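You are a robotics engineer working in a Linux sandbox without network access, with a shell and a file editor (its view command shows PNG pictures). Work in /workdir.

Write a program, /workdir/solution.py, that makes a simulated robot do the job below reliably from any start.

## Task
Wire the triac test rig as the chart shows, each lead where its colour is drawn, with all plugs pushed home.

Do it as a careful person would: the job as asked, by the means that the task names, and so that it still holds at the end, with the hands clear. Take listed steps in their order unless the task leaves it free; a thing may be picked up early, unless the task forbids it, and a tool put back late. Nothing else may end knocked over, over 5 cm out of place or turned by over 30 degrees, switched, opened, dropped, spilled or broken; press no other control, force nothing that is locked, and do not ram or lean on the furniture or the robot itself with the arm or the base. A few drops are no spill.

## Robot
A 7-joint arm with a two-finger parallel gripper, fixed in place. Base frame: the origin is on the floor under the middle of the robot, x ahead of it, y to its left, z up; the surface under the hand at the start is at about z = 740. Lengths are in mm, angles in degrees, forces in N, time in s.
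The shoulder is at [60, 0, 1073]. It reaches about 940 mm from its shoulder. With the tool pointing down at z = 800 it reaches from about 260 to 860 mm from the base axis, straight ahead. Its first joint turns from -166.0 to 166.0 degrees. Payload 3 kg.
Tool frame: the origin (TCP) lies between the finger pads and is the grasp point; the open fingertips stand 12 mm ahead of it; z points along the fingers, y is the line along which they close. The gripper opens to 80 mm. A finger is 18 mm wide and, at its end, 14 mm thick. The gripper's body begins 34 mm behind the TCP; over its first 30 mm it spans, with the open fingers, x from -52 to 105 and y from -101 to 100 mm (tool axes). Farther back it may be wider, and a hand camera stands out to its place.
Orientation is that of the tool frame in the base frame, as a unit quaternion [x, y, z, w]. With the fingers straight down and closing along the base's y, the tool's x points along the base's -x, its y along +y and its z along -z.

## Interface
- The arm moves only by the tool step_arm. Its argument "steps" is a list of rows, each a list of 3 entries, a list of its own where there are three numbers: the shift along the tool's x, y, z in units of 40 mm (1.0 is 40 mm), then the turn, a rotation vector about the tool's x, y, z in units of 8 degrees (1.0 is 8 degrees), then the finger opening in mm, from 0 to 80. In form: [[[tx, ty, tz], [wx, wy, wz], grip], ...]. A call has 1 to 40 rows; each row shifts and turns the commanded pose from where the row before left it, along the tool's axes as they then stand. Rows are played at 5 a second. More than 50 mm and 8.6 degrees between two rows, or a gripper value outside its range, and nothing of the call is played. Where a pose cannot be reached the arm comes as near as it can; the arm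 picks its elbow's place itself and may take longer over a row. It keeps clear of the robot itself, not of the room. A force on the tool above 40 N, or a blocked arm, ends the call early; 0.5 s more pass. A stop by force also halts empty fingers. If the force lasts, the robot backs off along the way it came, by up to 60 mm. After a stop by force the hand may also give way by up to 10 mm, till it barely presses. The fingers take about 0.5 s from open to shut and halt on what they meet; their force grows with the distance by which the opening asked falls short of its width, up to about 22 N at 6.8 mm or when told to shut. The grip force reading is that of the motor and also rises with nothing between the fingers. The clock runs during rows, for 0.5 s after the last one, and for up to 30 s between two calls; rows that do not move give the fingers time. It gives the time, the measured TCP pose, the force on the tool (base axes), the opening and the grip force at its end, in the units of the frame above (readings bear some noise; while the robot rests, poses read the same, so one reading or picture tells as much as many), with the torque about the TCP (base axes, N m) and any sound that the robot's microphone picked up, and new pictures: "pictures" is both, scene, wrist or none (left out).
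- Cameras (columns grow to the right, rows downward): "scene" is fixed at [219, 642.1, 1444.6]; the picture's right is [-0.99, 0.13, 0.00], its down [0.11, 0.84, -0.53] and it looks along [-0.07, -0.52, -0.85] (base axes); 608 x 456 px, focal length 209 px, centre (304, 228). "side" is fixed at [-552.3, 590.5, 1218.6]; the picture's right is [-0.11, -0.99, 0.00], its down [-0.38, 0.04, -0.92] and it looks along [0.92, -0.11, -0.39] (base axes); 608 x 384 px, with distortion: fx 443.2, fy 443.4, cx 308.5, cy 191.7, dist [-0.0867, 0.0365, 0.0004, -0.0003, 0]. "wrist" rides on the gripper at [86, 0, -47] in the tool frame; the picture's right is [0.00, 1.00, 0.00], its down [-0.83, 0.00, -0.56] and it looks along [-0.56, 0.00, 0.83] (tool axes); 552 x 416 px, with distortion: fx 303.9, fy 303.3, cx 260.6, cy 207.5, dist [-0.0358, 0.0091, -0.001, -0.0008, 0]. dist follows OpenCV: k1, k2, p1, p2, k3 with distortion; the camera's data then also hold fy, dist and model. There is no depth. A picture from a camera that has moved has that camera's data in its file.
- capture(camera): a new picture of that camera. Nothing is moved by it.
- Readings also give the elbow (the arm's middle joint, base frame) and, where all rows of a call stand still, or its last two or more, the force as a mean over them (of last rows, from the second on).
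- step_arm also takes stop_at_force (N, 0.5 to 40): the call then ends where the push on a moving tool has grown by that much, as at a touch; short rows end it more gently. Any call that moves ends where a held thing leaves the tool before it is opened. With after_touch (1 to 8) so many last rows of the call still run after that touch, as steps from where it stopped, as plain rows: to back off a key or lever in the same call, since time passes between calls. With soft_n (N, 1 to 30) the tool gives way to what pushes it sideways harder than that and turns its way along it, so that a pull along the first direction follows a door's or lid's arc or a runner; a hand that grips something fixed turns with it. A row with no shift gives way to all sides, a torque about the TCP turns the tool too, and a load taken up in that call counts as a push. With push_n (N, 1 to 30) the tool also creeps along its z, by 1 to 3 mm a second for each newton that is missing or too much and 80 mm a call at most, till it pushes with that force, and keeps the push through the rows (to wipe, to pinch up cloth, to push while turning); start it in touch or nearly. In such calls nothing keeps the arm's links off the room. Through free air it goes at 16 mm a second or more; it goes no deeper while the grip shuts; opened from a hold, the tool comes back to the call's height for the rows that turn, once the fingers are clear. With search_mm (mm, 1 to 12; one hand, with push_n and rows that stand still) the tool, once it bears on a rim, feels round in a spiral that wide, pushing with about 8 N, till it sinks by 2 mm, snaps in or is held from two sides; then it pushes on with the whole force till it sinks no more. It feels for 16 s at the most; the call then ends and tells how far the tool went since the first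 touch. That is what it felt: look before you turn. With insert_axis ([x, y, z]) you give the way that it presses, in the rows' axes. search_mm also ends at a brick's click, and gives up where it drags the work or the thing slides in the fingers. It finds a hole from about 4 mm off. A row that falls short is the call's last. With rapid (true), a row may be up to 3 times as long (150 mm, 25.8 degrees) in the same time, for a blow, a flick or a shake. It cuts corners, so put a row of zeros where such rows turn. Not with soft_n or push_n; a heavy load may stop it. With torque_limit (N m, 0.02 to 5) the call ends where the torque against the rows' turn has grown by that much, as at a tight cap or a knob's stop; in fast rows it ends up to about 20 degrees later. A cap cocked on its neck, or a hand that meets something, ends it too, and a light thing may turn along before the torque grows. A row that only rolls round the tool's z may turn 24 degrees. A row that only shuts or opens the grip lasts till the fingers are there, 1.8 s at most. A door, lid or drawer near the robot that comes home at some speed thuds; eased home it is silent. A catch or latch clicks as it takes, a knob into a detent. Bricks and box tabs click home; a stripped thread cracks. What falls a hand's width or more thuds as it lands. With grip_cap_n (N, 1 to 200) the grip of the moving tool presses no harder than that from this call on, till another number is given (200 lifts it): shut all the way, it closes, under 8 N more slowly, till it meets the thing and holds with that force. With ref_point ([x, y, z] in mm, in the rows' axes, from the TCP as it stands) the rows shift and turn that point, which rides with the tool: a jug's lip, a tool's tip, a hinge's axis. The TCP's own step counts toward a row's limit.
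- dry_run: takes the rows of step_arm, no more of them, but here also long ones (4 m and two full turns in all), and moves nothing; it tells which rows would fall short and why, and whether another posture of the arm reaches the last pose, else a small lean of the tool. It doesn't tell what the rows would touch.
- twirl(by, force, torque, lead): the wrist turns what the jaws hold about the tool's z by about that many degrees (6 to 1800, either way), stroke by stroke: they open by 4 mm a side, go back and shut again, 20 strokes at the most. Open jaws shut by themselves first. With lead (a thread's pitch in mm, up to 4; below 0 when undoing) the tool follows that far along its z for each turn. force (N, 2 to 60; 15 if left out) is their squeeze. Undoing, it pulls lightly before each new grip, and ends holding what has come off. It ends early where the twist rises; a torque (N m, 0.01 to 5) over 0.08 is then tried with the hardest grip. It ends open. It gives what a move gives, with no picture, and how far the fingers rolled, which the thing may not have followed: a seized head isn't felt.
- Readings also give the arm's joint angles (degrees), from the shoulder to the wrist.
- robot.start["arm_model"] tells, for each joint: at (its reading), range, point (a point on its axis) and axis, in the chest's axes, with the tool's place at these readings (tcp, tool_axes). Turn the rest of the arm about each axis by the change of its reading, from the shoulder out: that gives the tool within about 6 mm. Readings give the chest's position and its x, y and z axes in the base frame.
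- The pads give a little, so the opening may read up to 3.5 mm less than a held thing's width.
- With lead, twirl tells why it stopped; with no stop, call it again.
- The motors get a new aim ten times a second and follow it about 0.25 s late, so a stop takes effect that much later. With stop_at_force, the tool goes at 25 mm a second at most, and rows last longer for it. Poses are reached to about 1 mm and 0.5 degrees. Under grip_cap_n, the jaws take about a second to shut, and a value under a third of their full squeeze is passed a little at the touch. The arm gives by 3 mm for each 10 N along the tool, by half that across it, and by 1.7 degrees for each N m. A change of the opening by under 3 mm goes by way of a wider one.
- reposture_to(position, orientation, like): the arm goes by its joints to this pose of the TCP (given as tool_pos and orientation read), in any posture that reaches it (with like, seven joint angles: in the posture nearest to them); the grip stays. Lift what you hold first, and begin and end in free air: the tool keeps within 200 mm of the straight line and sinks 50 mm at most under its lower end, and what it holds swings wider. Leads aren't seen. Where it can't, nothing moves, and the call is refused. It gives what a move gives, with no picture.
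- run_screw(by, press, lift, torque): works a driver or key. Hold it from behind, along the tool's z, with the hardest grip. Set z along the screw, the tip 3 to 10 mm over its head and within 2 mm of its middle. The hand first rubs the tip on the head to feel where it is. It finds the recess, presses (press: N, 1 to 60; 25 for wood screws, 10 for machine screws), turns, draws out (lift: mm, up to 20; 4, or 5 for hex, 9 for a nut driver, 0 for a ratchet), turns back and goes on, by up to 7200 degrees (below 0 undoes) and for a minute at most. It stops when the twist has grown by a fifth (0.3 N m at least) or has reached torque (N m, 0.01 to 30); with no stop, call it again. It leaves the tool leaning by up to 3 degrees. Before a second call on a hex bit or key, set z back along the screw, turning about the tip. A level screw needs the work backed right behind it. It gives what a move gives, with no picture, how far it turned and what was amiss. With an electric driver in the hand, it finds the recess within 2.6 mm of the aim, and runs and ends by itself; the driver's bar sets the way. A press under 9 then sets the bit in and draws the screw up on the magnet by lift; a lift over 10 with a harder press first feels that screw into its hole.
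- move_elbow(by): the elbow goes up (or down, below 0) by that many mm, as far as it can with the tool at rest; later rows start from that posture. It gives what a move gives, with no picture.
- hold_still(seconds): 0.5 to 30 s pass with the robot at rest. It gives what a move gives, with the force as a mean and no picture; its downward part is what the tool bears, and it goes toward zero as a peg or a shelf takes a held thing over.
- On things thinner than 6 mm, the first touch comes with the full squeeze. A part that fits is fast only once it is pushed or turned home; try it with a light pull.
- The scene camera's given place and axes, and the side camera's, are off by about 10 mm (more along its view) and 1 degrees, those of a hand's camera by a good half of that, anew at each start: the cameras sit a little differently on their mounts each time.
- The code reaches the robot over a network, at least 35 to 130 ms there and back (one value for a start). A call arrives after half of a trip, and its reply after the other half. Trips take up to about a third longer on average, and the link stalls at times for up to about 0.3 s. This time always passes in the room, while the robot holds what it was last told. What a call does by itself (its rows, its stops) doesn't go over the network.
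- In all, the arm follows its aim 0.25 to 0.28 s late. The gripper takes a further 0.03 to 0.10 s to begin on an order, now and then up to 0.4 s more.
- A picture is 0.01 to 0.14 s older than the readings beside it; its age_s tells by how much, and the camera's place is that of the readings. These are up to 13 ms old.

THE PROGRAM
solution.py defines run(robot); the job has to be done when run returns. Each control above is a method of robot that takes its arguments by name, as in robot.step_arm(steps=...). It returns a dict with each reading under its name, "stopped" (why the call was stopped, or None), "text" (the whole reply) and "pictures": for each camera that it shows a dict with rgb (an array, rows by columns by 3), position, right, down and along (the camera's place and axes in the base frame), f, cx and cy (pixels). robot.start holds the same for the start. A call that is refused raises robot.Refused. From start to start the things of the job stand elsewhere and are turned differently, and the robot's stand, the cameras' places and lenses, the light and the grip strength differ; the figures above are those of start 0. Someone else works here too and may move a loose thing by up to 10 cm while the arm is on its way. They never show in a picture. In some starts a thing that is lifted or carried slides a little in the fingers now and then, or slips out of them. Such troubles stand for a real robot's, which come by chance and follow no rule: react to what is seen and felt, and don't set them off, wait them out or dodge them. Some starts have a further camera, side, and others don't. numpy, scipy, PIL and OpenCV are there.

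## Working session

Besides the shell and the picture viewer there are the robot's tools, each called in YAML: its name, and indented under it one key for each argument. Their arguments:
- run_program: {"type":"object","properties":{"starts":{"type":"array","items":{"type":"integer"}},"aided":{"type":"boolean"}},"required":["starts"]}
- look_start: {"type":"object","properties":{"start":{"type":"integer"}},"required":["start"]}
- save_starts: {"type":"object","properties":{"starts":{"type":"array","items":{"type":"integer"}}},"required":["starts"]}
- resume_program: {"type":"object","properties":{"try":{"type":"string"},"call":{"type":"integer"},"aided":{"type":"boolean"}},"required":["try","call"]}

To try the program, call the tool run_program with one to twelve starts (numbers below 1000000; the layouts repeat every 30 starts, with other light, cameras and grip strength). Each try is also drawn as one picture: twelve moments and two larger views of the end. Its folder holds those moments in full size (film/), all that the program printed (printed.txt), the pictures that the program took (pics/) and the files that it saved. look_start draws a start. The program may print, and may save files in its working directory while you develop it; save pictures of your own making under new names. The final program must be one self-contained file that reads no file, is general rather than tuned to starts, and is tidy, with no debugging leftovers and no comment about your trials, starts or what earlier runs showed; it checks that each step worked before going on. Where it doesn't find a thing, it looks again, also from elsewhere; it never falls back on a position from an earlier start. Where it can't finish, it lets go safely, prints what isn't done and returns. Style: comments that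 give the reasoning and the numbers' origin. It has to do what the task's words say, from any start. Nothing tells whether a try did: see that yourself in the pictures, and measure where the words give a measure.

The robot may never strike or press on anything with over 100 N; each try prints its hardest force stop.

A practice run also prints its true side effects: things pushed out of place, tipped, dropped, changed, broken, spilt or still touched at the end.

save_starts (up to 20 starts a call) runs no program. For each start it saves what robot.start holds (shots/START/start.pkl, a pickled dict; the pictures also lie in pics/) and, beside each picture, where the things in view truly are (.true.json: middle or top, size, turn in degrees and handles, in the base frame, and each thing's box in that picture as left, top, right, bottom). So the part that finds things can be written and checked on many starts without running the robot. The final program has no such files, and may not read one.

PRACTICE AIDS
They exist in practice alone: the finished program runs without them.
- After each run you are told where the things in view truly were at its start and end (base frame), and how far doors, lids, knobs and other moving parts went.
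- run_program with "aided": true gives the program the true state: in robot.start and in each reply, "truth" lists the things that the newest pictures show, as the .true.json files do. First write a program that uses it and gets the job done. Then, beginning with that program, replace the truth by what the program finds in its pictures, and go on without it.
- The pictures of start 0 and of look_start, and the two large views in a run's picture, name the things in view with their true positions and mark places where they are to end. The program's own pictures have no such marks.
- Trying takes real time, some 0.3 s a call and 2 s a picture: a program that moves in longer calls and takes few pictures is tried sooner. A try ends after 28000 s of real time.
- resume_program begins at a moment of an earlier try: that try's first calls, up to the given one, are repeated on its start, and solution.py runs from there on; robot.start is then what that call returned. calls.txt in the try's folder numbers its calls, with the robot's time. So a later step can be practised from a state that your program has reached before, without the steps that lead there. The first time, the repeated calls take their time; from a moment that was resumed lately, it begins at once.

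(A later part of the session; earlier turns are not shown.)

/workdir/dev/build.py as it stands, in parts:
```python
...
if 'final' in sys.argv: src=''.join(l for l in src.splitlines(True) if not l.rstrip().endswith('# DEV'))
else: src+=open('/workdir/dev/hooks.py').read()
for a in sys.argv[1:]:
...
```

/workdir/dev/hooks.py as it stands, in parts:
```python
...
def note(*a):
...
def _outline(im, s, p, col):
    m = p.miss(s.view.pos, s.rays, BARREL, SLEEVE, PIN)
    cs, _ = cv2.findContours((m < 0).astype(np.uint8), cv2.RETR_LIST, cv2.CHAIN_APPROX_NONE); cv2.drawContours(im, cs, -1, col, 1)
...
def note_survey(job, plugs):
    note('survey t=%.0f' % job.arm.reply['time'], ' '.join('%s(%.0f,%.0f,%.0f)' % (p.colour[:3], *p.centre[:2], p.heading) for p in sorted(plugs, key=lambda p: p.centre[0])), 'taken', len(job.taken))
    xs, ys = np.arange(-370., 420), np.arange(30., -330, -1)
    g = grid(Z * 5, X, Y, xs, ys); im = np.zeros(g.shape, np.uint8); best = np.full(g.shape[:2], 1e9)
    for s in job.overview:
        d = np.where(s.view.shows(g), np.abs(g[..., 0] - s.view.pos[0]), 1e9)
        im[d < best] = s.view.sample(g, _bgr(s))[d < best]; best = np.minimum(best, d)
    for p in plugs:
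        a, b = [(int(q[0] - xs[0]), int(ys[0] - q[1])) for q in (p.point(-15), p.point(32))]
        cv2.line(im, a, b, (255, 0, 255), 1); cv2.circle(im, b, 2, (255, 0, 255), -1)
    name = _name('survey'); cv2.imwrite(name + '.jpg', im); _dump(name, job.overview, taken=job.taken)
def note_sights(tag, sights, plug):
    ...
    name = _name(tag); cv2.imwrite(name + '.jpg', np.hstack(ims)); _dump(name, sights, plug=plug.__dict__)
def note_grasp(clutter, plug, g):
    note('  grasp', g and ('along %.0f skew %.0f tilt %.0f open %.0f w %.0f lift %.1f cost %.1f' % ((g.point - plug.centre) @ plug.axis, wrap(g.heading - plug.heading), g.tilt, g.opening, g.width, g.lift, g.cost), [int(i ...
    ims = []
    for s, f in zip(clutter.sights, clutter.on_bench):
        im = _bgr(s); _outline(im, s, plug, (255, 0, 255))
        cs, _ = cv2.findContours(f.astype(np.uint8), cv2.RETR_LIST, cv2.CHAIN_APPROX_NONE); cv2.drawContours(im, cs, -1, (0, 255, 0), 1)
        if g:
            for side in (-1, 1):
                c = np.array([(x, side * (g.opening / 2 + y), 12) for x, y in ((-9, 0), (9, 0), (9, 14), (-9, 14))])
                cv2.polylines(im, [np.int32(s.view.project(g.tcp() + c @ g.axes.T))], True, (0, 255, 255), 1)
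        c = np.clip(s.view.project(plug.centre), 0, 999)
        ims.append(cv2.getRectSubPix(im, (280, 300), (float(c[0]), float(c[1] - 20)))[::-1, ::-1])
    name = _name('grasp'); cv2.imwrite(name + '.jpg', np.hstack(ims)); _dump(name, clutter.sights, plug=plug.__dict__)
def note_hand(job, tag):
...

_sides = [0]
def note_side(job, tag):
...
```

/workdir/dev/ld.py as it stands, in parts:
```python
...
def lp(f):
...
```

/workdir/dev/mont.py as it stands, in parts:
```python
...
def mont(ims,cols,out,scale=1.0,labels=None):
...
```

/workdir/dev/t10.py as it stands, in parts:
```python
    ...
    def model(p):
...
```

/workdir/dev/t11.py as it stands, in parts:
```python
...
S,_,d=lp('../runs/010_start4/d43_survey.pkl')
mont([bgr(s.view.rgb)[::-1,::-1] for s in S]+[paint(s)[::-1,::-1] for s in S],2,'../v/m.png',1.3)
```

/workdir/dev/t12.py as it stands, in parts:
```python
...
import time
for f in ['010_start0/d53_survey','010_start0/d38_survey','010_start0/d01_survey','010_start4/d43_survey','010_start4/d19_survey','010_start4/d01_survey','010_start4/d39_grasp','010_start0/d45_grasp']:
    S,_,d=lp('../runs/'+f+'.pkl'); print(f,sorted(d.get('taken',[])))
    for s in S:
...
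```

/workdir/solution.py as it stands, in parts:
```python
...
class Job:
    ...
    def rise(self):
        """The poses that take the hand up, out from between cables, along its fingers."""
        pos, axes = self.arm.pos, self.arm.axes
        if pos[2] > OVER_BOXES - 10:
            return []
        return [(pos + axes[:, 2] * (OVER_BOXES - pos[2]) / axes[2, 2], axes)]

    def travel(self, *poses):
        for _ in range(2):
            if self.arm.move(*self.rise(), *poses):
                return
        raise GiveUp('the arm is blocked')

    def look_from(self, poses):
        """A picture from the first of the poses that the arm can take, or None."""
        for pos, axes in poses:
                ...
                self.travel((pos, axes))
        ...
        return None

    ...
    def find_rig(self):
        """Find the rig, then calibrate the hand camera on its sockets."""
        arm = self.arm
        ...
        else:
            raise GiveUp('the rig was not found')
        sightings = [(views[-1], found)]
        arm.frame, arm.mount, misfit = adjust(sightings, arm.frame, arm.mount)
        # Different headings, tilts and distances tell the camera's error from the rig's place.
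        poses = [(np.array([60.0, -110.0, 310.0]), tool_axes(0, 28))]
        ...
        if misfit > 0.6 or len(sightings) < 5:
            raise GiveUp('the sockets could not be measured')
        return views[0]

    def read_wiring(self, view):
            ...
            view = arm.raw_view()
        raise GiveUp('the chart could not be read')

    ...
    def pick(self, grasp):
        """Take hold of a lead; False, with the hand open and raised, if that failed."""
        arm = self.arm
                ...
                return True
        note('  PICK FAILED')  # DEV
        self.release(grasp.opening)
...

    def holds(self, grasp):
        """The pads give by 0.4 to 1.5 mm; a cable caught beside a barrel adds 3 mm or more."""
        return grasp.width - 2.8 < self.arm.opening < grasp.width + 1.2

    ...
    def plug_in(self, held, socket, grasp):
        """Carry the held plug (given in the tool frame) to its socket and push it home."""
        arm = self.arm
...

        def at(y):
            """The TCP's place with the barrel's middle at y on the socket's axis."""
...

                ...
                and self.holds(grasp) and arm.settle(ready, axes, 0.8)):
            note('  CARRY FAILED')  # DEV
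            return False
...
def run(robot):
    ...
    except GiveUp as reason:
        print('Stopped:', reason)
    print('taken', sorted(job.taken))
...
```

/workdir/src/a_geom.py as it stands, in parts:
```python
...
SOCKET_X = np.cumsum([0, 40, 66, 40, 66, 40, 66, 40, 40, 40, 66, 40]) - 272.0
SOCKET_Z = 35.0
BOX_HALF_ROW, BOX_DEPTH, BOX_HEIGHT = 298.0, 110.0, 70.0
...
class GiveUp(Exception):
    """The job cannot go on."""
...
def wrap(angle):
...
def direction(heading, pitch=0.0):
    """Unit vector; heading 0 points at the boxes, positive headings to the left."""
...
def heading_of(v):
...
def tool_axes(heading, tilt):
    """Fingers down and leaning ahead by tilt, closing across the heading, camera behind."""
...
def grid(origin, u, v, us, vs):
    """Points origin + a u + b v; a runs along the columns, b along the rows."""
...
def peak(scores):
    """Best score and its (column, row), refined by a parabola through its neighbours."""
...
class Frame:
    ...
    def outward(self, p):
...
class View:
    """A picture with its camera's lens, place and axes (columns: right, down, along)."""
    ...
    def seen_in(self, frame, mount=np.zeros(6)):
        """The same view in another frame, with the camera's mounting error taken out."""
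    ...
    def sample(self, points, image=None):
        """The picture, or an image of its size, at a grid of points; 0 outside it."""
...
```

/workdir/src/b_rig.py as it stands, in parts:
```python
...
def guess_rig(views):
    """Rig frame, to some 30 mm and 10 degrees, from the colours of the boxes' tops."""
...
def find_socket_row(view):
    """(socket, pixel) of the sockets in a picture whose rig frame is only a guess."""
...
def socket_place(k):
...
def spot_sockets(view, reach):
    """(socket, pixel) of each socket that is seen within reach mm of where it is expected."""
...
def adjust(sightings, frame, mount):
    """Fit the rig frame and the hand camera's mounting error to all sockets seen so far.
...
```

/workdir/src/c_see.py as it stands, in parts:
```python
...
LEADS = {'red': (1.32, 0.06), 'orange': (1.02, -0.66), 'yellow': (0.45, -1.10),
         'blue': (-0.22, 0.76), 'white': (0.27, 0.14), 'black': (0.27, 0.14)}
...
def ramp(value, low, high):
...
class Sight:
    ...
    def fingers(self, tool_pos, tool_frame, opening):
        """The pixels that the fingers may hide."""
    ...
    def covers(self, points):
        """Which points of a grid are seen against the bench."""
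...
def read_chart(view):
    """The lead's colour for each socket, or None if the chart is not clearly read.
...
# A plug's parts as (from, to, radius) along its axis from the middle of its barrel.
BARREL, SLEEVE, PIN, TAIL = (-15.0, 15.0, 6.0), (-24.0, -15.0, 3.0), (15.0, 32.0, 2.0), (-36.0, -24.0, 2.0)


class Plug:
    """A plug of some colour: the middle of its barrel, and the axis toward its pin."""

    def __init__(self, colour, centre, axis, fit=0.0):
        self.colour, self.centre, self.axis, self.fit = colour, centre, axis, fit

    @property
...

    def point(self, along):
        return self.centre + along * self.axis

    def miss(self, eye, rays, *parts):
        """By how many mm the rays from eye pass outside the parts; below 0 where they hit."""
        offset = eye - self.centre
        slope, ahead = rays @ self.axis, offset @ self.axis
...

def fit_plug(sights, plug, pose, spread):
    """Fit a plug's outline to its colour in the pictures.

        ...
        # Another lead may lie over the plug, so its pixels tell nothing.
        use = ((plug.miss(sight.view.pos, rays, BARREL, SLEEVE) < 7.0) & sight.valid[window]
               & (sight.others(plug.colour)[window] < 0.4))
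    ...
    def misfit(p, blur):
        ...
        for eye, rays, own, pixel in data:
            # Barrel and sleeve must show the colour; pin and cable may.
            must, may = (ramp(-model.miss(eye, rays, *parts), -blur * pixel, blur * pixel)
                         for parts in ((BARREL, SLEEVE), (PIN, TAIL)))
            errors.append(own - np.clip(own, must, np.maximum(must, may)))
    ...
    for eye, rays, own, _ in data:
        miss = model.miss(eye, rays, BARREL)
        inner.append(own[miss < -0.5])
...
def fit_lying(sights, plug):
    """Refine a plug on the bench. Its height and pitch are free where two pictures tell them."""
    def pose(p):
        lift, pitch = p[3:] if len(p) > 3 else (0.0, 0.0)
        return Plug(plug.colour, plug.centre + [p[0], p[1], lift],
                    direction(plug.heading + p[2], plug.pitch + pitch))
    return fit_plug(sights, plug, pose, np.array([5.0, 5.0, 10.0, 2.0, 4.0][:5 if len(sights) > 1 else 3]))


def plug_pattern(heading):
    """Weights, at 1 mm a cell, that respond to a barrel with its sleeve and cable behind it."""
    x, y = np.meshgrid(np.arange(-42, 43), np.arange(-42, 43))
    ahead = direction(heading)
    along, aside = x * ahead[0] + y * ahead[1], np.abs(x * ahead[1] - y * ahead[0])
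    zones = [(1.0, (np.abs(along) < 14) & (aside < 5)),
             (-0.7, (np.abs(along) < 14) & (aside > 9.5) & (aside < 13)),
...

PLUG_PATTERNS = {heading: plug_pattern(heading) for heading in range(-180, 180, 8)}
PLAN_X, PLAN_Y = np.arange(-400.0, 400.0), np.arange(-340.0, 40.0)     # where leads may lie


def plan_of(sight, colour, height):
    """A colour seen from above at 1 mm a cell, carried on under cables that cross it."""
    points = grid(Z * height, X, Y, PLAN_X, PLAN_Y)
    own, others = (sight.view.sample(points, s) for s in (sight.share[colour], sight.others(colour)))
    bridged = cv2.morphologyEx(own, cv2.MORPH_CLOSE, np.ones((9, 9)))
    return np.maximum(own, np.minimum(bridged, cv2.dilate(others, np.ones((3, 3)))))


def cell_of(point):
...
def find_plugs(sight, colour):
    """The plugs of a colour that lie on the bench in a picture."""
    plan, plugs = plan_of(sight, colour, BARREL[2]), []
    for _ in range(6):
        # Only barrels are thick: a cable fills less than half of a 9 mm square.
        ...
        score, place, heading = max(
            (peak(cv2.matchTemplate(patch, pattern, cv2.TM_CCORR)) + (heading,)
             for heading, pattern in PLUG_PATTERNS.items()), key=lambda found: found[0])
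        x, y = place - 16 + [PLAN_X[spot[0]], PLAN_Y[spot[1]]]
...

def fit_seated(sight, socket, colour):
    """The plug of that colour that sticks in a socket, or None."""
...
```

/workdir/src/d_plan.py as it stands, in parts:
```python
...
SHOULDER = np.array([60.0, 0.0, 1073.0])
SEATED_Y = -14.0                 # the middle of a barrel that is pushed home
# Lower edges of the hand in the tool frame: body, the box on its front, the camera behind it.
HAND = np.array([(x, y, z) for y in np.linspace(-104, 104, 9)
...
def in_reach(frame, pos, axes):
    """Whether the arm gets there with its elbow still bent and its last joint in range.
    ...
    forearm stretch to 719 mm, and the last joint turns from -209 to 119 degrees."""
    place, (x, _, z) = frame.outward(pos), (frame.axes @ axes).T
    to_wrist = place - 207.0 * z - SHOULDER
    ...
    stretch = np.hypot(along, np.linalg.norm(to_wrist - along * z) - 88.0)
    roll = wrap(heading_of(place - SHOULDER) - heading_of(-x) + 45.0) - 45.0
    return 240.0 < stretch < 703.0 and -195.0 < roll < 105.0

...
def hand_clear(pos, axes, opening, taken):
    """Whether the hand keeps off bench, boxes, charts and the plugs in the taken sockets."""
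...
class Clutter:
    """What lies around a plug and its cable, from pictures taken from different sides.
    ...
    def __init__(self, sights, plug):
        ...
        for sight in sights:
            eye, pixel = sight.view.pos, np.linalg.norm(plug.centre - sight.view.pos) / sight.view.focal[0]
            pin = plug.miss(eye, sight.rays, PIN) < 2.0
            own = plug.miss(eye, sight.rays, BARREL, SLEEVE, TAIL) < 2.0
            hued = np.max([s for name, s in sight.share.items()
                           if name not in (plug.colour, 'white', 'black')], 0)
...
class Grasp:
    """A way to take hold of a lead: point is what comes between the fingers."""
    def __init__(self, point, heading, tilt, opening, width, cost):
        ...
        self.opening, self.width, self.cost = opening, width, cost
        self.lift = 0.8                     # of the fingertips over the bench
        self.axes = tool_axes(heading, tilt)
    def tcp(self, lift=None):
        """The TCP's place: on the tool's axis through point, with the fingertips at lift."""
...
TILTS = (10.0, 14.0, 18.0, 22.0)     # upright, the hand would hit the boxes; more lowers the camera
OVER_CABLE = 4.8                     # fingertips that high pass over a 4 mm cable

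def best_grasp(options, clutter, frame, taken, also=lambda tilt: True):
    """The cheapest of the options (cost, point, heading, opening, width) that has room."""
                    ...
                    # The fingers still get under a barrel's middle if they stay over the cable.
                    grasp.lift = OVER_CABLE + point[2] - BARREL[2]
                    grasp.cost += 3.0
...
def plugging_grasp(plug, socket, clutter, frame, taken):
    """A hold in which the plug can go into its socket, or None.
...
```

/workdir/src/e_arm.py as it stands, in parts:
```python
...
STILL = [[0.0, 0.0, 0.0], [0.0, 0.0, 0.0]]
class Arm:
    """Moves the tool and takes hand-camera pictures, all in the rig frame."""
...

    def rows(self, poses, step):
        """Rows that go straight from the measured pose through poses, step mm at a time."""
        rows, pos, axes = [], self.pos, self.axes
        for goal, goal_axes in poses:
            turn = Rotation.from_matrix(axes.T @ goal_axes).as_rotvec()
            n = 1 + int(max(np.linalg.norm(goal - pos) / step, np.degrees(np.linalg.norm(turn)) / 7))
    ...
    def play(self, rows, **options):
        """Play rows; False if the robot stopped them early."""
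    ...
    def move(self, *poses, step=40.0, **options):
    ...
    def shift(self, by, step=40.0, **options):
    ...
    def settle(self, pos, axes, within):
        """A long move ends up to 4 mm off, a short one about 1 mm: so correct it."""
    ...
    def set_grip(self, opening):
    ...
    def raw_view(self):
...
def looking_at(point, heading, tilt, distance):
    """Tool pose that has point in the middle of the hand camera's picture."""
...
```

```bash
cd /workdir; cp -r src /tmp/src_v1; python - <<'E'
import re
def sub(f,a,b,n=1):
    s=open(f).read(); assert a in s,(f,a); open(f,'w').write(s.replace(a,b,n))
sub('src/a_geom.py','SOCKET_Z = 35.0','SOCKET_Z = 34.0')
f='src/c_see.py'
sub(f,'''BARREL, SLEEVE, PIN, TAIL = (-15.0, 15.0, 6.0), (-24.0, -15.0, 3.0), (15.0, 32.0, 2.0), (-36.0, -24.0, 2.0)
''','''BARREL, PIN = (-15.0, 15.0, 6.0), (15.0, 32.0, 2.0)
SLEEVE, TAIL = (-24.0, -15.0, 3.0), (-36.0, -24.0, 2.0)
CABLE_RADIUS = 2.0
SEATED_Y = -14.0                 # the middle of a barrel that is pushed home
''')
sub('src/d_plan.py','SEATED_Y = -14.0                 # the middle of a barrel that is pushed home\n','')
sub(f,'''    """A plug of some colour: the middle of its barrel, and the axis toward its pin."""

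''','''    """A plug of some colour: the middle of its barrel, and the axis toward its pin."""
    body, ends = (BARREL, SLEEVE), (PIN, TAIL)      # what must show the colour, and what may
    radius = BARREL[2]

''')
sub(f,'''    def point(self, along):
        return self.centre + along * self.axis
''','''    def point(self, along):
        return self.centre + along * self.axis

    def moved(self, centre, axis):
        return type(self)(self.colour, centre, axis, self.fit)
''')
sub(f,'''def fit_plug(sights, plug, pose, spread):''','''class Stretch(Plug):
    """A short piece of cable, seen and grasped like a thin plug."""
    radius = CABLE_RADIUS
    body, ends = ((-9.0, 9.0, radius),), ((9.0, 20.0, 3.0), (-20.0, -9.0, 3.0))


def fit_plug(sights, plug, pose, spread):''')
sub(f,"use = ((plug.miss(sight.view.pos, rays, BARREL, SLEEVE) < 7.0)","use = ((plug.miss(sight.view.pos, rays, *plug.body) < 7.0)")
sub(f,'''            # Barrel and sleeve must show the colour; pin and cable may.
''','')
sub(f,"for parts in ((BARREL, SLEEVE), (PIN, TAIL)))","for parts in (plug.body, plug.ends))")
sub(f,"miss = model.miss(eye, rays, BARREL)","miss = model.miss(eye, rays, plug.body[0])")
sub(f,'''        return Plug(plug.colour, plug.centre + [p[0], p[1], lift],
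                    direction(plug.heading + p[2], plug.pitch + pitch))
    return fit_plug(sights, plug, pose, np.array([5.0, 5.0, 10.0, 2.0, 4.0][:5 if len(sights) > 1 else 3]))''',
'''        return plug.moved(plug.centre + [p[0], p[1], lift],
                          direction(plug.heading + p[2], plug.pitch + pitch))

    spread = np.array([5.0, 5.0, 10.0, 2.0, 4.0])
    return fit_plug(sights, plug, pose, spread if len(sights) > 1 else spread[:3])''')
sub(f,'''def plug_pattern(heading):
    """Weights, at 1 mm a cell, that respond to a barrel with its sleeve and cable behind it."""
    x, y = np.meshgrid(np.arange(-42, 43), np.arange(-42, 43))
    ahead = direction(heading)
    along, aside = x * ahead[0] + y * ahead[1], np.abs(x * ahead[1] - y * ahead[0])
''','''def along_and_aside(heading, reach):
    """For a square of 1 mm cells, how far each is along and beside a line through its middle."""
    x, y = np.meshgrid(*2 * [np.arange(-reach, reach + 1)])
    ahead = direction(heading)
    return x * ahead[0] + y * ahead[1], np.abs(x * ahead[1] - y * ahead[0])


@functools.lru_cache(maxsize=None)
def plug_pattern(heading):
    """Weights, at 1 mm a cell, that respond to a barrel with its sleeve and cable behind it."""
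    along, aside = along_and_aside(heading, 42)
''')
sub(f,'''PLUG_PATTERNS = {heading: plug_pattern(heading) for heading in range(-180, 180, 8)}
PLAN_X, PLAN_Y = np.arange(-400.0, 400.0), np.arange(-340.0, 40.0)     # where leads may lie


def plan_of(sight, colour, height):
    """A colour seen from above at 1 mm a cell, carried on under cables that cross it."""
    points = grid(Z * height, X, Y, PLAN_X, PLAN_Y)
    own, others = (sight.view.sample(points, s) for s in (sight.share[colour], sight.others(colour)))
    bridged = cv2.morphologyEx(own, cv2.MORPH_CLOSE, np.ones((9, 9)))
    return np.maximum(own, np.minimum(bridged, cv2.dilate(others, np.ones((3, 3)))))
''','''# A plan is the part of the bench where leads may lie, seen from above at 1 mm a cell.
PLAN_X, PLAN_Y = np.arange(-400.0, 400.0), np.arange(-340.0, 40.0)


def plan_points(height):
    return grid(Z * height, X, Y, PLAN_X, PLAN_Y)


def passing_under(own, other):
    """The cells of two plans where the one colour has a gap that the other fills."""
    gaps = cv2.morphologyEx(own, cv2.MORPH_CLOSE, np.ones((9, 9))) - own
    return np.minimum(gaps, cv2.dilate(other, np.ones((3, 3))))
''')
sub(f,'''    plan, plugs = plan_of(sight, colour, BARREL[2]), []
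''','''    points, plugs = plan_points(BARREL[2]), []
    plan = sight.view.sample(points, sight.share[colour])
    plan += passing_under(plan, sight.view.sample(points, sight.others(colour)))
''')
sub(f,'''            (peak(cv2.matchTemplate(patch, pattern, cv2.TM_CCORR)) + (heading,)
             for heading, pattern in PLUG_PATTERNS.items()), key=lambda found: found[0])''',
'''            (peak(cv2.matchTemplate(patch, plug_pattern(heading), cv2.TM_CCORR)) + (heading,)
             for heading in range(-180, 180, 8)), key=lambda found: found[0])''')
s=open(f).read(); i=s.index('def fit_seated')
s=s[:i]+'''def find_stretches(sight, colour):
    """Straight pieces of a lead's cable with room for a finger on each side, the barest first."""
    points, headings = plan_points(CABLE_RADIUS), range(-90, 90, 10)
    own = sight.view.sample(points, sight.share[colour])
    busy = np.maximum(sight.view.sample(points, sight.thing), ~sight.covers(points))
    scores = []
    for heading in headings:
        along, aside = along_and_aside(heading, 28)
        core, beside = (np.abs(along) < 11) & (aside < 1.5), (np.abs(along) < 13) & (aside > 5)
        scores.append(cv2.filter2D(own, -1, core / core.sum())
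                      - 8 * cv2.filter2D(busy, -1, beside / beside.sum()))
    best, stretches = np.max(scores, 0), []
    for _ in range(12):
        _, score, _, (column, row) = cv2.minMaxLoc(best)
        if score < 0.4:
            break
        heading = headings[np.argmax([s[row, column] for s in scores])]
        stretches.append(Stretch(colour, points[row, column], direction(heading), score))
        cv2.circle(best, (column, row), 20, 0, -1)
    return stretches


def seated_plug(colour, socket, y=SEATED_Y):
    return Plug(colour, socket_place(socket) + y * Y, Y)


def fit_seated(sight, socket, colour):
    """The plug of that colour that sticks in a socket, or None."""
    # Only the barrel's rear end and the sleeve are seen against the bench. That end is where
    # the colour begins to fill a strip twice as wide as the cable.
    ys = np.arange(-62.0, -17.0)
    strip = grid(socket_place(socket), X, Y, np.arange(-4.0, 5.0), ys)
    thick = np.nonzero(sight.view.sample(strip, sight.share[colour]).mean(1) > 0.8)[0]
    if len(thick) < 3:
        return None
    start = seated_plug(colour, socket, ys[thick[0]] - BARREL[0] + 4)
    plug = fit_plug([sight], start, lambda p: start.moved(start.centre + [p[0], p[1], 0.0], Y),
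                    np.array([1.0, 5.0]))
    return plug if plug.fit > 0.5 else None
'''
open(f,'w').write(s)

f='src/d_plan.py'
sub(f,'''    roll = wrap(heading_of(place - SHOULDER) - heading_of(-x) + 45.0) - 45.0
    return 240.0 < stretch < 703.0 and -195.0 < roll < 105.0''','''    heading = heading_of(-axes[:, 0])
    roll = wrap(heading_of(place - SHOULDER) - frame.turn) - heading
    # Moves turn the short way, so no heading may be half a turn from those of the looks.
    return 240.0 < stretch < 703.0 and -195.0 < roll < 105.0 and abs(heading) < 135.0''')
sub(f,"place, (x, _, z) = frame.outward(pos), (frame.axes @ axes).T","place, z = frame.outward(pos), frame.axes @ axes[:, 2]")
sub(f,'''            eye, pixel = sight.view.pos, np.linalg.norm(plug.centre - sight.view.pos) / sight.view.focal[0]
            pin = plug.miss(eye, sight.rays, PIN) < 2.0
            own = plug.miss(eye, sight.rays, BARREL, SLEEVE, TAIL) < 2.0
''','''            eye = sight.view.pos
            pixel = np.linalg.norm(plug.centre - eye) / sight.view.focal[0]
            own = plug.miss(eye, sight.rays, *plug.body, *plug.ends) < 2.0
            pin = plug.miss(eye, sight.rays, plug.ends[0]) < 2.0        # steel looks grey
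''')
sub(f,"self.lift = 0.8                     # of the fingertips over the bench","self.lift = 1.0                     # of the fingertips over the bench")
sub(f,"OVER_CABLE = 4.8 ","OVER_CABLE = 4.5 ")
sub(f,"grasp.lift = OVER_CABLE + point[2] - BARREL[2]","grasp.lift = OVER_CABLE + max(point[2] - BARREL[2], 0.0)")
s=open(f).read()
s+='''

def cable_grasp(stretch, clutter, frame, taken):
    """A hold on a piece of cable, or None."""
    options = [(abs(along) / 8 + abs(skew) / 15 + abs(wrap(stretch.heading + turn)) / 90 + cost,
                stretch.point(along), stretch.heading + turn + skew, opening, 2 * CABLE_RADIUS)
               for along, skew, turn, (opening, cost) in itertools.product(
                   (0, -5, 5), (0, -15, 15), (0, 180), ((18.0, 0.0), (13.0, 1.0)))]
    return best_grasp(options, clutter, frame, taken)


def seated_grasp(plug, frame):
    """A hold on a plug that is in a socket."""
    grasps = [Grasp(plug.point(-5.0), 0.0, tilt, 22.0, 2 * BARREL[2], 0.0) for tilt in TILTS]
    grasp = next((g for g in grasps if in_reach(frame, g.tcp(SOCKET_Z), g.axes)), grasps[-1])
    grasp.lift = SOCKET_Z - BARREL[2]
    return grasp


# ------------------------------------------------------------------------- planning the order

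def crowding(plan):
    """About 1 on a cable, 0.5 a finger's width beside it and 0.1 where it is out of the way."""
    return 11.0 * cv2.GaussianBlur(plan.astype(np.float32), (0, 0), 18.0)


def wired_plan(left, right):
    """Where a lead will lie between two sockets: a bow that is the deeper the narrower it is."""
    span, angle = SOCKET_X[right] - SOCKET_X[left], np.linspace(0.0, np.pi, 30)
    xs = SOCKET_X[left] + span * (0.35 * (1 - np.cos(angle)) + 0.3 * angle / np.pi)
    ys = -20.0 - (170.0 - 0.23 * span) * np.sin(angle)
    plan = np.zeros((len(PLAN_Y), len(PLAN_X)), np.float32)
    return cv2.polylines(plan, [np.int32([cell_of(p) for p in zip(xs, ys)])], False, 1.0, 3)


class Bench:
    """The leads as they lie in some pictures of the whole bench."""

    def __init__(self, sights):
        self.sights = sights
        points = plan_points(3.0)
        seen = np.array([sight.covers(points) for sight in sights])
        weights = (seen / np.maximum(seen.sum(0), 1)).astype(np.float32)
        self.plans = {colour: sum(w * sight.view.sample(points, sight.share[colour])
                                  for w, sight in zip(weights, sights)) for colour in LEADS}
        self.crowds = {colour: crowding(plan) for colour, plan in self.plans.items()}

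    def crowd_of_others(self, colour):
        return sum(crowd for name, crowd in self.crowds.items() if name != colour)

    def plugs(self, colour, count):
        """The count clearest plugs of a colour, the easiest to take first."""
        found = [plug for sight in self.sights for plug in find_plugs(sight, colour)]
        plugs = []
        for plug in sorted(found, key=lambda plug: -plug.fit):
            if all(np.linalg.norm(other.centre - plug.centre) > 11 for other in plugs):
                plugs.append(plug)
        crowd = self.crowd_of_others(colour)
        return sorted(plugs[:count], key=lambda plug: trouble(plug, [crowd]))

    def stretches(self, colour):
        """Pieces of a cable to take it by, the barest first."""
        crowd = self.crowd_of_others(colour)
        found = [stretch for sight in self.sights for stretch in find_stretches(sight, colour)]
        return sorted(found, key=lambda s: trouble(s, [crowd]) - s.fit + ramp(s.centre[1], -150, 0))

    def order(self, plugs, wiring):
        """The colours with loose plugs, in the order that leaves each the freest plug.

        A lead that is wired no longer lies where it did, but it hangs over what lies in front
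        of its sockets. And a lead that is pulled from under a loose one throws that about."""
        wired = {colour: crowding(wired_plan(*[k for k, c in enumerate(wiring) if c == colour]))
                 for colour in plugs}
        under = {(low, high): ramp(passing_under(self.plans[low], self.plans[high]).sum(), 4, 12)
                 for low, high in itertools.permutations(plugs, 2)}

        def cost(order):
            total, crowds = 0.0, dict(self.crowds)
            for i, colour in enumerate(order):
                others = [crowd for name, crowd in crowds.items() if name != colour]
                total += min(trouble(plug, others) for plug in plugs[colour])
                total += 0.25 * sum(under[colour, later] for later in order[i + 1:])
                crowds[colour] = wired[colour]
            return total

        return min(itertools.permutations(plugs), key=cost)

    def bare_place(self, colour, preference):
        """(cost, point) of the best place to lay a plug; preference(x) adds to the cost."""
        points = plan_points(BARREL[2])
        x, y = points[..., 0], points[..., 1]
        cost = 3 * self.crowd_of_others(colour) + np.abs(y + 150) / 60 + preference(PLAN_X)
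        cost[(np.abs(x) > 290) | (y > -100) | (y < -200)] = np.inf
        best = np.unravel_index(cost.argmin(), cost.shape)
        return cost[best], points[best]


def trouble(plug, crowds):
    """How hard a plug is to get at, from 0 to about 2."""
    column, row = np.clip(cell_of(plug.point(-4)), 0, (len(PLAN_X) - 1, len(PLAN_Y) - 1))
    return min(sum(crowd[row, column] for crowd in crowds), 1.2) ** 2 + (plug.heading / 150) ** 2
'''
open(f,'w').write(s)
E
cat > src/f_job.py <<'E'


# ------------------------------------------------------------------------------------ the job

OVER_BOXES = 105.0      # TCP height at which the fingertips clear the boxes and all cables
CARRY_Z = 75.0          # high enough to pass over seated plugs
HANG_Z = 460.0          # a lead is 400 mm long from pin to pin, so from here it hangs clear


def hanging_over(x, y):
    """Tool pose at which a lead held by one plug hangs over (x, y); it droops behind the hand."""
    return np.array([x, y + 50.0, HANG_Z]), tool_axes(0, 25)


class Job:
    def __init__(self, robot):
        self.arm = Arm(robot)
        self.wiring = []            # the colour for each socket
        self.taken = set()          # sockets whose plug is home
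        self.bench = None           # the newest survey
        self.setbacks = collections.Counter()

    def open_sockets(self, colour):
        return [k for k, c in enumerate(self.wiring) if c == colour and k not in self.taken]

    # ---- getting about

    def rise(self):
        """The poses that take the hand up, out from between cables, along its fingers."""
        pos, axes = self.arm.pos, self.arm.axes
        if pos[2] > OVER_BOXES - 10:
            return []
        return [(pos + axes[:, 2] * (OVER_BOXES - pos[2]) / axes[2, 2], axes)]

    def travel(self, *poses):
        for _ in range(3):
            if self.arm.move(*self.rise(), *poses):
                return
        raise GiveUp('the arm is blocked')

    def look_from(self, poses):
        """A picture from the first of the poses that the arm can take, or None."""
        self.arm.grip = 0.0         # shut fingers hide the least
        for pos, axes in poses:
            if in_reach(self.arm.frame, pos, axes) and hand_clear(pos, axes, 80.0, self.taken):
                self.travel((pos, axes))
                return self.arm.sight()
        return None

    def look_down_at(self, points, distance):
        """Pictures of the points, each as steep as the arm's reach allows, the nearer end first."""
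        if abs(points[-1][0] - self.arm.pos[0]) < abs(points[0][0] - self.arm.pos[0]):
            points = points[::-1]
        sights = [self.look_from(looking_at(point, 0, tilt, distance) for tilt in range(-18, 25, 6))
                  for point in points]
        return [sight for sight in sights if sight]

    # ---- rig and chart

    def find_rig(self):
        """Find the rig, then calibrate the hand camera on its sockets."""
        arm = self.arm
        arm.grip = 80.0
        views = [View(picture) for picture in arm.robot.start['pictures'].values()]
        for x, y, z in ((0, -170, 220), (0, -220, 260), (90, -190, 240), (-90, -190, 240)):
            arm.frame = guess_rig(views)
            self.travel((np.array([x, y, z], float), tool_axes(0, 15)))
            views.append(arm.raw_view())
            found = find_socket_row(views[-1].seen_in(arm.frame))
            if found:
                break
        else:
            raise GiveUp('the rig was not found')
        sightings = [(views[-1], found)]
        arm.frame, arm.mount, misfit = adjust(sightings, arm.frame, arm.mount)
        # Different headings, tilts and distances tell the camera's error from the rig's place.
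        poses = [(np.array([60.0, -110.0, 310.0]), tool_axes(0, 28))]
        poses += [looking_at([x, 0, SOCKET_Z], *pose) for x, *pose in (
            (-170, 35, 15, 210), (-150, 0, 15, 170), (0, -35, 10, 190), (60, 35, 0, 170),
            (190, 0, 15, 150), (190, -35, 10, 200))]
        poses += [looking_at([150, -120, 0], 0, -15, 300)]
        views = []
        for pose in poses:
            self.travel(pose)
            views.append(arm.raw_view())
            found = spot_sockets(views[-1].seen_in(arm.frame, arm.mount), 15)
            if found:
                sightings.append((views[-1], found))
                arm.frame, arm.mount, misfit = adjust(sightings, arm.frame, arm.mount)
        note('rig', arm.frame.origin, arm.frame.turn, arm.mount, misfit, len(sightings))  # DEV
        if misfit > 0.6 or len(sightings) < 5:
            raise GiveUp('the sockets could not be measured')
        return views[0]

    def read_wiring(self, view):
        arm = self.arm
        for x, y in ((-60, -110), (0, -70), (120, -130), (0, -150), (0, 0)):
            self.wiring = read_chart(view.seen_in(arm.frame, arm.mount))
            note('chart', self.wiring and ''.join(c[0] if c != 'black' else 'k' for c in self.wiring))  # DEV
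            if self.wiring:
                return
            self.travel((np.array([x, y, 320.0]), tool_axes(0, 28)))
            view = arm.raw_view()
        raise GiveUp('the chart could not be read')

    # ---- looking at leads

    def survey(self):
        """The loose plugs of each lead that is not wired yet."""
        counts = {colour: len(self.open_sockets(colour)) for colour in LEADS}
        sights = []
        # Two pictures take in the bench. Where a lead shows no plug, look from nearer as well.
        for xs, y, distance in (((-150, 150), -108, 330), ((-230, -80, 80, 230), -100, 240)):
            sights += self.look_down_at([(x, y, 0) for x in xs], distance)
            if not sights:
                raise GiveUp('the bench is out of reach')
            self.bench = Bench(sights)
            plugs = {colour: self.bench.plugs(colour, n) for colour, n in counts.items() if n}
            if all(plugs.values()):
                break
        note_survey(self, sum(plugs.values(), []))  # DEV
        return plugs

    def inspect(self, plug, within=25.0):
        """Look at a plug or a stretch from above, left and right: (it, its clutter), or None."""
        find = find_stretches if isinstance(plug, Stretch) else find_plugs
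        sights = []
        for aside, tilts, ahead in ((0, (-15, -8, 0, 8, 16), 10), (65, (8, 16, 24), -10),
                                    (-65, (8, 16, 24), -10)):
            heading = np.clip(plug.heading, -30, 30)
            point = plug.centre + aside * direction(heading + 90) + ahead * direction(heading)
            sight = self.look_from(looking_at(point, turn * heading, tilt, distance)
                                   for distance in (175, 200) for turn in (1, 0) for tilt in tilts)
            if sight is None:
                continue
            if not sights:
                gaps = {p: np.linalg.norm(p.centre - plug.centre) for p in find(sight, plug.colour)}
                if min(gaps.values(), default=np.inf) > within:
                    note_sights('gone', [sight], plug)  # DEV
                    return None
                plug = min(gaps, key=gaps.get)
            sights.append(sight)
        if len(sights) < 2:
            return None
        plug = fit_lying(sights, plug)
        note('  seen', type(plug).__name__, plug.colour, plug.centre, plug.heading, plug.pitch, plug.fit, len(sights))  # DEV
        if plug.fit < 0.5:
            note_sights('badfit', sights, plug)  # DEV
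            return None
        # The pictures tell height and pitch to about this; within it, the thing lies flat.
        if plug.centre[2] < plug.radius + 1.5 and plug.pitch < 3.5:
            plug.centre[2], plug.axis = plug.radius, direction(plug.heading)
        return plug, Clutter(sights, plug)

    def check_sockets(self):
        """Look which sockets are taken, and push home the plugs that stand out.

        Returns the sockets in which a plug of the right colour was seen home."""
        sights = self.look_down_at([(x, -45, SOCKET_Z) for x in (-215, -75, 75, 215)], 240)
        empty = {k for sight in sights for k, _ in spot_sockets(sight.view, 2)}
        self.taken -= empty
        home, log = set(), []
        for socket in sorted(set(range(len(SOCKET_X))) - empty):
            colour = self.wiring[socket]
            fits = [plug for plug in (fit_seated(sight, socket, colour) for sight in sights) if plug]
            log.append('%d:' % socket + '/'.join('%.1f' % p.centre[1] for p in fits))  # DEV
            if not fits:
                continue
            self.taken.add(socket)
            y = np.median([plug.centre[1] for plug in fits])
            if y > SEATED_Y - 2.5:
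                home.add(socket)
            else:
                self.push_home(seated_plug(colour, socket, y))
        note('check', 'empty', sorted(empty), ' '.join(log)); note_sights('check', sights, seated_plug('red', 0))  # DEV
        return home

    # ---- handling

    def release(self, opening):
        self.arm.set_grip(opening)
        self.travel()

    def pick(self, grasp):
        """Take hold of a lead; False, with the hand open and raised, if that failed."""
        arm = self.arm

        def above(height):
            return grasp.tcp(grasp.lift + height), grasp.axes

        arm.grip = grasp.opening
        self.travel((grasp.tcp(OVER_BOXES - 15), grasp.axes))
        # 21 mm up the fingertips are over all that lies on the bench; from there they feel their way.
        down = arm.move(above(44.0), step=25.0) and arm.settle(*above(21.0), 1.0)
        if down:
            arm.play(arm.rows([above(5.0), above(0.0)], [4.0, 1.5]), stop_at_force=4.0)
            down = not arm.reply['stopped'] or arm.pos[2] < grasp.tcp()[2] + 5.0
        if down:
            if arm.reply['stopped']:
                arm.shift(0.8 * Z)
            arm.set_grip(0.0)
            note('  picked', arm.pos - grasp.tcp(), arm.opening, arm.force)  # DEV
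            if self.holds(grasp):
                return True
        note('  PICK FAILED', arm.pos - grasp.tcp())  # DEV
        self.release(grasp.opening)
        return False

    def holds(self, grasp):
        """The pads give by 0.4 to 1.5 mm; a cable caught beside a barrel adds 3 mm or more."""
        return grasp.width - 2.8 < self.arm.opening < grasp.width + 1.2

    def held(self, plug, grasp):
        """The plug in the tool frame: centred and squared up, with the height and pitch it had."""
        axis = direction(grasp.heading, plug.pitch)
        centre = grasp.point - (grasp.point - plug.centre) @ plug.axis * axis
        return plug.moved((centre - self.arm.pos) @ self.arm.axes * [1, 0, 1], axis @ self.arm.axes)

    def lift_off(self):
        """The poses that take what the hand holds off the bench."""
        pos = self.arm.pos
        return [(np.array([pos[0], pos[1] - 8.0, CARRY_Z]), self.arm.axes)] if pos[2] < CARRY_Z else []

    def hang(self):
        """Lift the held lead till it hangs free of all others.

        Leads may lie woven through each other, and plugged in like that they would stay linked."""
        arm = self.arm
        x = np.clip(arm.pos[0], -270, 270)
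        top = next((pose for pose in (hanging_over(x * k, -140.0) for k in np.linspace(1, 0, 20))
                    if in_reach(arm.frame, *pose)), hanging_over(0.0, -200.0))
        # Half way up the lead is still slack; only above that can it snag on another.
        return (arm.move(*self.lift_off(), ((arm.pos + top[0]) / 2, tool_axes(0, 12)), step=20.0)
                and arm.move(top, step=20.0, stop_at_force=8.0))

    def lay_mate(self, place, socket):
        """Lay the plug that hangs at the lead's other end at place, and go on toward socket."""
        over, axes = hanging_over(place[0], place[1] + PIN[1])
        # Drawn backward as it touches down, the plug falls over with its pin toward the boxes.
        flat = over + [0, -120.0, -190.0]
        bow = np.array([(place[0] + SOCKET_X[socket]) / 2, place[1] - 20.0, 160.0])
        return (self.arm.move((over, axes), step=20.0)
                and self.arm.move((over - 45 * Z, axes), (flat, tool_axes(0, 14)), step=15.0)
                and self.arm.move((bow, tool_axes(0, 10)), step=20.0))

    def plug_in(self, held, grasp, socket):
        """Carry the held plug (given in the tool frame) to its socket and push it home."""
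        arm = self.arm
        axes = tool_axes(0, np.degrees(np.arctan2(held.axis[2], -held.axis[0])))
        mouth = socket_place(socket) - PIN[1] * Y - axes @ held.centre      # the pin just touches
        home = SEATED_Y + PIN[1]

        def depth():
            return arm.pos[1] - mouth[1]

        # 12 mm off, a plug that has slid ahead in the fingers does not touch yet.
        ready = mouth - 12.0 * Y
        over = np.array([ready[0], ready[1] - 25.0, CARRY_Z])
        if not (arm.move(*self.lift_off(), (over, axes), (ready, axes), step=25.0)
                and self.holds(grasp) and arm.settle(ready, axes, 0.8)):
            note('  CARRY FAILED')  # DEV
            return False
        note_hand(self, 'ready')  # DEV
        arm.snapped = False
        if not arm.move((mouth + 8.0 * Y, axes), step=2.5, stop_at_force=6.0) and depth() < 4.5:
            note('  RIM', arm.pos - mouth)  # DEV
            # On the rim: feel for the hole. After an earlier touch the plug is not where it was
            # taken, and the search would twist it out of the fingers.
            if depth() > -3.0:
                arm.play([STILL + [0.0]] * 2, push_n=8.0, search_mm=5.0,
                         insert_axis=(arm.axes.T @ Y).tolist())
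        if 3.0 < depth() < home + 3.0 and not arm.snapped:
            arm.shift((home + 14.0 - depth()) * Y, step=2.0, stop_at_force=15.0)
        note('  pushed', arm.pos - mouth - home * Y, arm.snapped, arm.force)  # DEV
        if not arm.snapped:
            note_hand(self, 'nosnap')  # DEV
            arm.move((ready - 10.0 * Y, axes), step=5.0)
            return False
        self.release(22.0)
        self.taken.add(socket)
        return True

    def push_home(self, plug):
        grasp = seated_grasp(plug, self.arm.frame)
        note('  push home', plug.colour, plug.centre)  # DEV
        if self.pick(grasp):
            self.arm.shift((SEATED_Y - plug.centre[1] + 10.0) * Y, step=2.0, stop_at_force=15.0)
            self.release(grasp.opening)

    def put_down(self, grasp, colour, place=None):
        """Lay what the hand still holds at place, or on a bare place nearby, and let go."""
        arm = self.arm
        if arm.opening > 1.0:
            if place is None:
                here = arm.pos[0]
                _, place = self.bench.bare_place(colour, lambda x: np.abs(x - here) / 60)
            goal = Grasp(place, 0.0, grasp.tilt, grasp.opening, grasp.width, 0.0)
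            # A plug that has swung round in the fingers reaches up to 35 mm below them.
            arm.move(*self.lift_off(), (goal.tcp(60.0), goal.axes), (goal.tcp(40.0), goal.axes), step=20.0)
            if arm.pos[2] < CARRY_Z:
                arm.move((goal.tcp(grasp.lift % 20 + 2.0), goal.axes), step=4.0, stop_at_force=4.0)
        self.release(grasp.width + 10.0)

    # ---- one lead

    def plan_lead(self, colour):
        """The socket to use next, and the place where the other plug is to wait, if it is loose.

        That place is on the side of its own socket, far enough from the first for the cable to
        lie in an easy bow, and near enough for it to stay slack."""
        sockets, plans = self.open_sockets(colour), []
        if len(sockets) == 1:
            return sockets[0], None
        reach = np.repeat([in_reach(self.arm.frame, *hanging_over(x, -110.0)) for x in PLAN_X[::20]], 20)
        for first, second in itertools.permutations(sockets):
            def preference(x):
                aside = (x - SOCKET_X[first]) * np.sign(second - first)
                return (np.abs(aside - 110) / 100 + 9 * ramp(aside, 70, 30)
                        + 9 * ramp(aside, 190, 250) + 20 * ~reach)
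            cost, place = self.bench.bare_place(colour, preference)
            plans.append((cost, first, place))
        return min(plans, key=lambda plan: plan[0])[1:]

    def deliver(self, held, grasp, socket, place):
        """Plug in the held plug; if its mate is loose, lay that at place and plug it in next."""
        if not ((place is None or (self.hang() and self.lay_mate(place, socket)))
                and self.plug_in(held, grasp, socket)):
            self.put_down(grasp, held.colour)
            return False
        # A plug that hung from the hand comes to lie up to 60 mm from where it was aimed.
        return place is None or bool(self.fit_loose(Plug(held.colour, place, Y), 90.0))

    def fit_loose(self, plug, within=25.0):
        """Wire a lead, beginning with this plug. None if it cannot be taken where it lies."""
        note('try', plug.colour, plug.centre, plug.heading)  # DEV
        seen = self.inspect(plug, within)
        if seen is None:
            return None
        plug, clutter = seen
        socket, place = self.plan_lead(plug.colour)
        grasp = plugging_grasp(plug, socket, clutter, self.arm.frame, self.taken)
        note_grasp(clutter, plug, grasp, 'socket', socket, 'place', place)  # DEV
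        if grasp is None:
            return None
        return self.pick(grasp) and self.deliver(self.held(plug, grasp), grasp, socket, place)

    def refit(self, colour):
        """Unplug the one end of a lead that is in, to lay out anew the end that is hard to get at."""
        socket = next(k for k in self.taken if self.wiring[k] == colour)
        note('REFIT', colour)  # DEV
        plug = seated_plug(colour, socket)
        grasp = seated_grasp(plug, self.arm.frame)
        if not self.pick(grasp):
            return False
        held = self.held(plug, grasp)
        if not (self.arm.shift(-35.0 * Y, step=3.0) and self.holds(grasp)):
            self.release(grasp.opening)
            return False
        self.taken.remove(socket)
        return self.deliver(held, grasp, *self.plan_lead(colour))

    def draw_out(self, colour):
        """Lift out by its cable a lead whose plugs are covered, and lay it along the bench's front."""
        arm, tried = self.arm, []
        note('DRAW OUT', colour)  # DEV
        for stretch in self.bench.stretches(colour):
            if len(tried) == 4 or any(np.linalg.norm(stretch.centre - p) < 25 for p in tried):
                continue
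            tried.append(stretch.centre)
            seen = self.inspect(stretch)
            grasp = seen and cable_grasp(*seen, arm.frame, self.taken)
            if seen: note_grasp(seen[1], seen[0], grasp)  # DEV
            if grasp and self.pick(grasp):
                break
        else:
            return False
        # Wired leads reach to y = -180 and the bench ends at -288. Laid from left to right, the
        # plugs point to the left, which is the way that the last joint turns farther.
        crowd = self.bench.crowd_of_others(colour)[(PLAN_Y > -245) & (PLAN_Y < -195)].mean(0)
        left = min(range(-260, -39, 20), key=lambda x: crowd[(PLAN_X > x) & (PLAN_X < x + 230)].sum())
        axes = tool_axes(0, 10)
        laid = (self.hang() and arm.move((np.array([left, -205.0, HANG_Z - 20]), axes), step=15.0)
                and arm.move((np.array([left + 280.0, -220.0, CARRY_Z]), axes), step=15.0))
        self.put_down(grasp, colour, np.array([left + 310.0, -225.0, 2.0]) if laid else None)
        return laid

    def wire_lead(self, colour, plugs):
        """One attempt at a lead. After setbacks it is tried by its other plug, or laid out anew."""
        setbacks, done = self.setbacks[colour], None
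        if setbacks % 4 < 3:
            for plug in plugs[::-1] if setbacks == 2 else plugs:
                done = self.fit_loose(plug)
                if done is not None:
                    return done
        if len(self.open_sockets(colour)) == 1:
            return self.refit(colour)
        if (setbacks or not plugs) and self.draw_out(colour):
            return self.wire_lead(colour, self.survey()[colour]) if False else True
        return False

    def next_lead(self, plugs):
        """A lead that is half wired comes first, and those that gave trouble come last."""
        for colour in plugs:
            if len(self.open_sockets(colour)) == 1:
                return colour
        order = self.bench.order({c: found for c, found in plugs.items() if found}, self.wiring)
        note('order', order, dict(self.setbacks))  # DEV
        return min(order + tuple(c for c in plugs if c not in order), key=self.setbacks.__getitem__)

    # ---- all leads

    def wire(self):
        self.read_wiring(self.find_rig())
        checks = 0
        for _ in range(30):         # six rounds would do without mishaps
            if len(self.taken) == len(SOCKET_X):
                checks += 1
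                if len(self.check_sockets()) == len(SOCKET_X) or checks == 3:
                    return
                continue
            plugs = self.survey()
            colour = self.next_lead(plugs)
            if not self.wire_lead(colour, plugs[colour]):
                self.setbacks[colour] += 1
                self.check_sockets()


def run(robot):
    job = Job(robot)
    try:
        job.wire()
    except GiveUp as reason:
        print('Stopped:', reason)
    print('taken', sorted(job.taken), 't', job.arm.reply['time'])
E
```

```text
(no output)
```

```bash
cd /workdir; python - <<'E'
def sub(f,a,b,n=1):
    s=open(f).read(); assert a in s,(f,a); open(f,'w').write(s.replace(a,b,n))
f='src/f_job.py'
sub(f,'''        if (setbacks or not plugs) and self.draw_out(colour):
            return self.wire_lead(colour, self.survey()[colour]) if False else True
        return False
''','''        if setbacks or not plugs:
            self.draw_out(colour)
        return False
''')
sub(f,'''        else:
            return False
        # Wired leads''','''        else:
            return
        # Wired leads''')
sub(f,'''if laid else None)
        return laid
''','''if laid else None)
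''')
sub(f,'''            if arm.pos[2] < CARRY_Z:
                arm.move((goal.tcp(grasp.lift % 20 + 2.0), goal.axes), step=4.0, stop_at_force=4.0)
''','''            arm.move((goal.tcp(3.0), goal.axes), step=4.0, stop_at_force=4.0)
''')
sub(f,'''            arm.play(arm.rows([above(5.0), above(0.0)], [4.0, 1.5]), stop_at_force=4.0)
''','''            arm.move(above(5.0), above(0.0), step=(4.0, 1.5), stop_at_force=4.0)
''')
f='src/e_arm.py'
sub(f,'''        for goal, goal_axes in poses:
''','''        for (goal, goal_axes), step in zip(poses, np.broadcast_to(steps, len(poses))):
''')
sub(f,'''    def rows(self, poses, step):
        """Rows that go straight from the measured pose through poses, step mm at a time."""''','''    def rows(self, poses, steps):
        """Rows that go straight from the measured pose through poses, steps mm at a time."""''')
f='dev/hooks.py'
sub(f,'job.overview','job.bench.sights',9)
sub(f,'def note_grasp(clutter, plug, g):','def note_grasp(clutter, plug, g, *more):')
sub(f,"[int(i) for i in g.info]))","[int(i) for i in g.info]), *more)")
sub(f,"m = p.miss(s.view.pos, s.rays, BARREL, SLEEVE, PIN)","m = p.miss(s.view.pos, s.rays, *p.body, p.ends[0])")
s=open(f).read(); open(f,'w').write(s[:s.index('_sides = [0]')])
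E
cd dev; cat > t13.py <<'E'
from ld import *
import time
W=['yellow', 'red', 'red', 'black', 'yellow', 'blue', 'blue', 'black', 'white', 'orange', 'orange', 'white']
ims=[]
for f in ['010_start0/d01_survey','010_start4/d01_survey','010_start0/d53_survey','010_start4/d43_survey']:
    S,_,d=lp('../runs/'+f+'.pkl'); t=time.time()
    b=Bench(S); cs=[c for c in LEADS if any(W[k]==c and k not in d['taken'] for k in range(12))]
    P={c:b.plugs(c,2) for c in cs}; t1=time.time()
    print(f,b.order({c:p for c,p in P.items() if p},W),t1-t,time.time()-t1)
    im=cv2.imread('../runs/'+f+'.jpg')
    for c in cs:
        t=time.time(); st=b.stretches(c); print(' ',c,len(st),[round(s.fit,2) for s in st[:5]],round(time.time()-t,2))
        for i,s in enumerate(st[:4]):
            a,e=[(int(q[0]+370),int(30-q[1])) for q in (s.point(-9),s.point(9))]; cv2.line(im,a,e,(0,0,0) if c!='black' else (255,255,255),2); cv2.putText(im,str(i),a,0,.4,(255,0,255))
    if d['taken']:
      for c in LEADS:
        w=wired_plan(*[k for k in range(12) if W[k]==c]); r,cc=np.nonzero(cv2.erode(w,np.ones((3,3)))); im[(30-PLAN_Y[r]).astype(int),(PLAN_X[cc]+370).astype(int)]=(0,100,0)
    ims.append(im)
mont(ims,2,'../v/m.png')
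E
python t13.py
```

```text
010_start0/d01_survey ('red', 'black', 'orange', 'white', 'yellow', 'blue') 4.996949911117554 0.7731099128723145
  red 14 [0.82, 0.92, 0.96, 0.74, 0.89] 2.84
  orange 7 [0.8, 0.78, 0.77, 0.78, 0.77] 2.76
  yellow 24 [0.97, 0.95, 0.96, 0.94, 0.93] 3.1
  blue 12 [0.96, 0.92, 0.91, 0.91, 0.91] 3.0
  white 23 [0.98, 0.97, 0.94, 0.96, 0.86] 2.82
  black 9 [0.96, 0.92, 0.88, 0.93, 0.82] 2.64
010_start4/d01_survey ('red', 'black', 'orange', 'white', 'yellow', 'blue') 4.7678844928741455 0.8589541912078857
  red 13 [0.88, 0.85, 0.83, 0.83, 0.89] 2.79
  orange 11 [0.91, 0.89, 0.88, 0.87, 0.85] 2.93
  yellow 17 [0.96, 0.93, 0.97, 0.98, 0.82] 2.82
  blue 9 [0.97, 0.95, 0.94, 0.92, 0.92] 3.06
  white 24 [0.99, 0.97, 0.98, 0.97, 0.98] 3.01
  black 10 [0.81, 0.63, 0.69, 0.86, 0.77] 3.65
010_start0/d53_survey ('white',) 1.9321997165679932 0.03166818618774414
  white 5 [0.95, 0.53, 0.77, 0.45, 0.61] 3.01
010_start4/d43_survey ('black',) 1.470024824142456 0.023370027542114258
  black 4 [0.89, 0.88, 0.71, 0.71] 3.0
```

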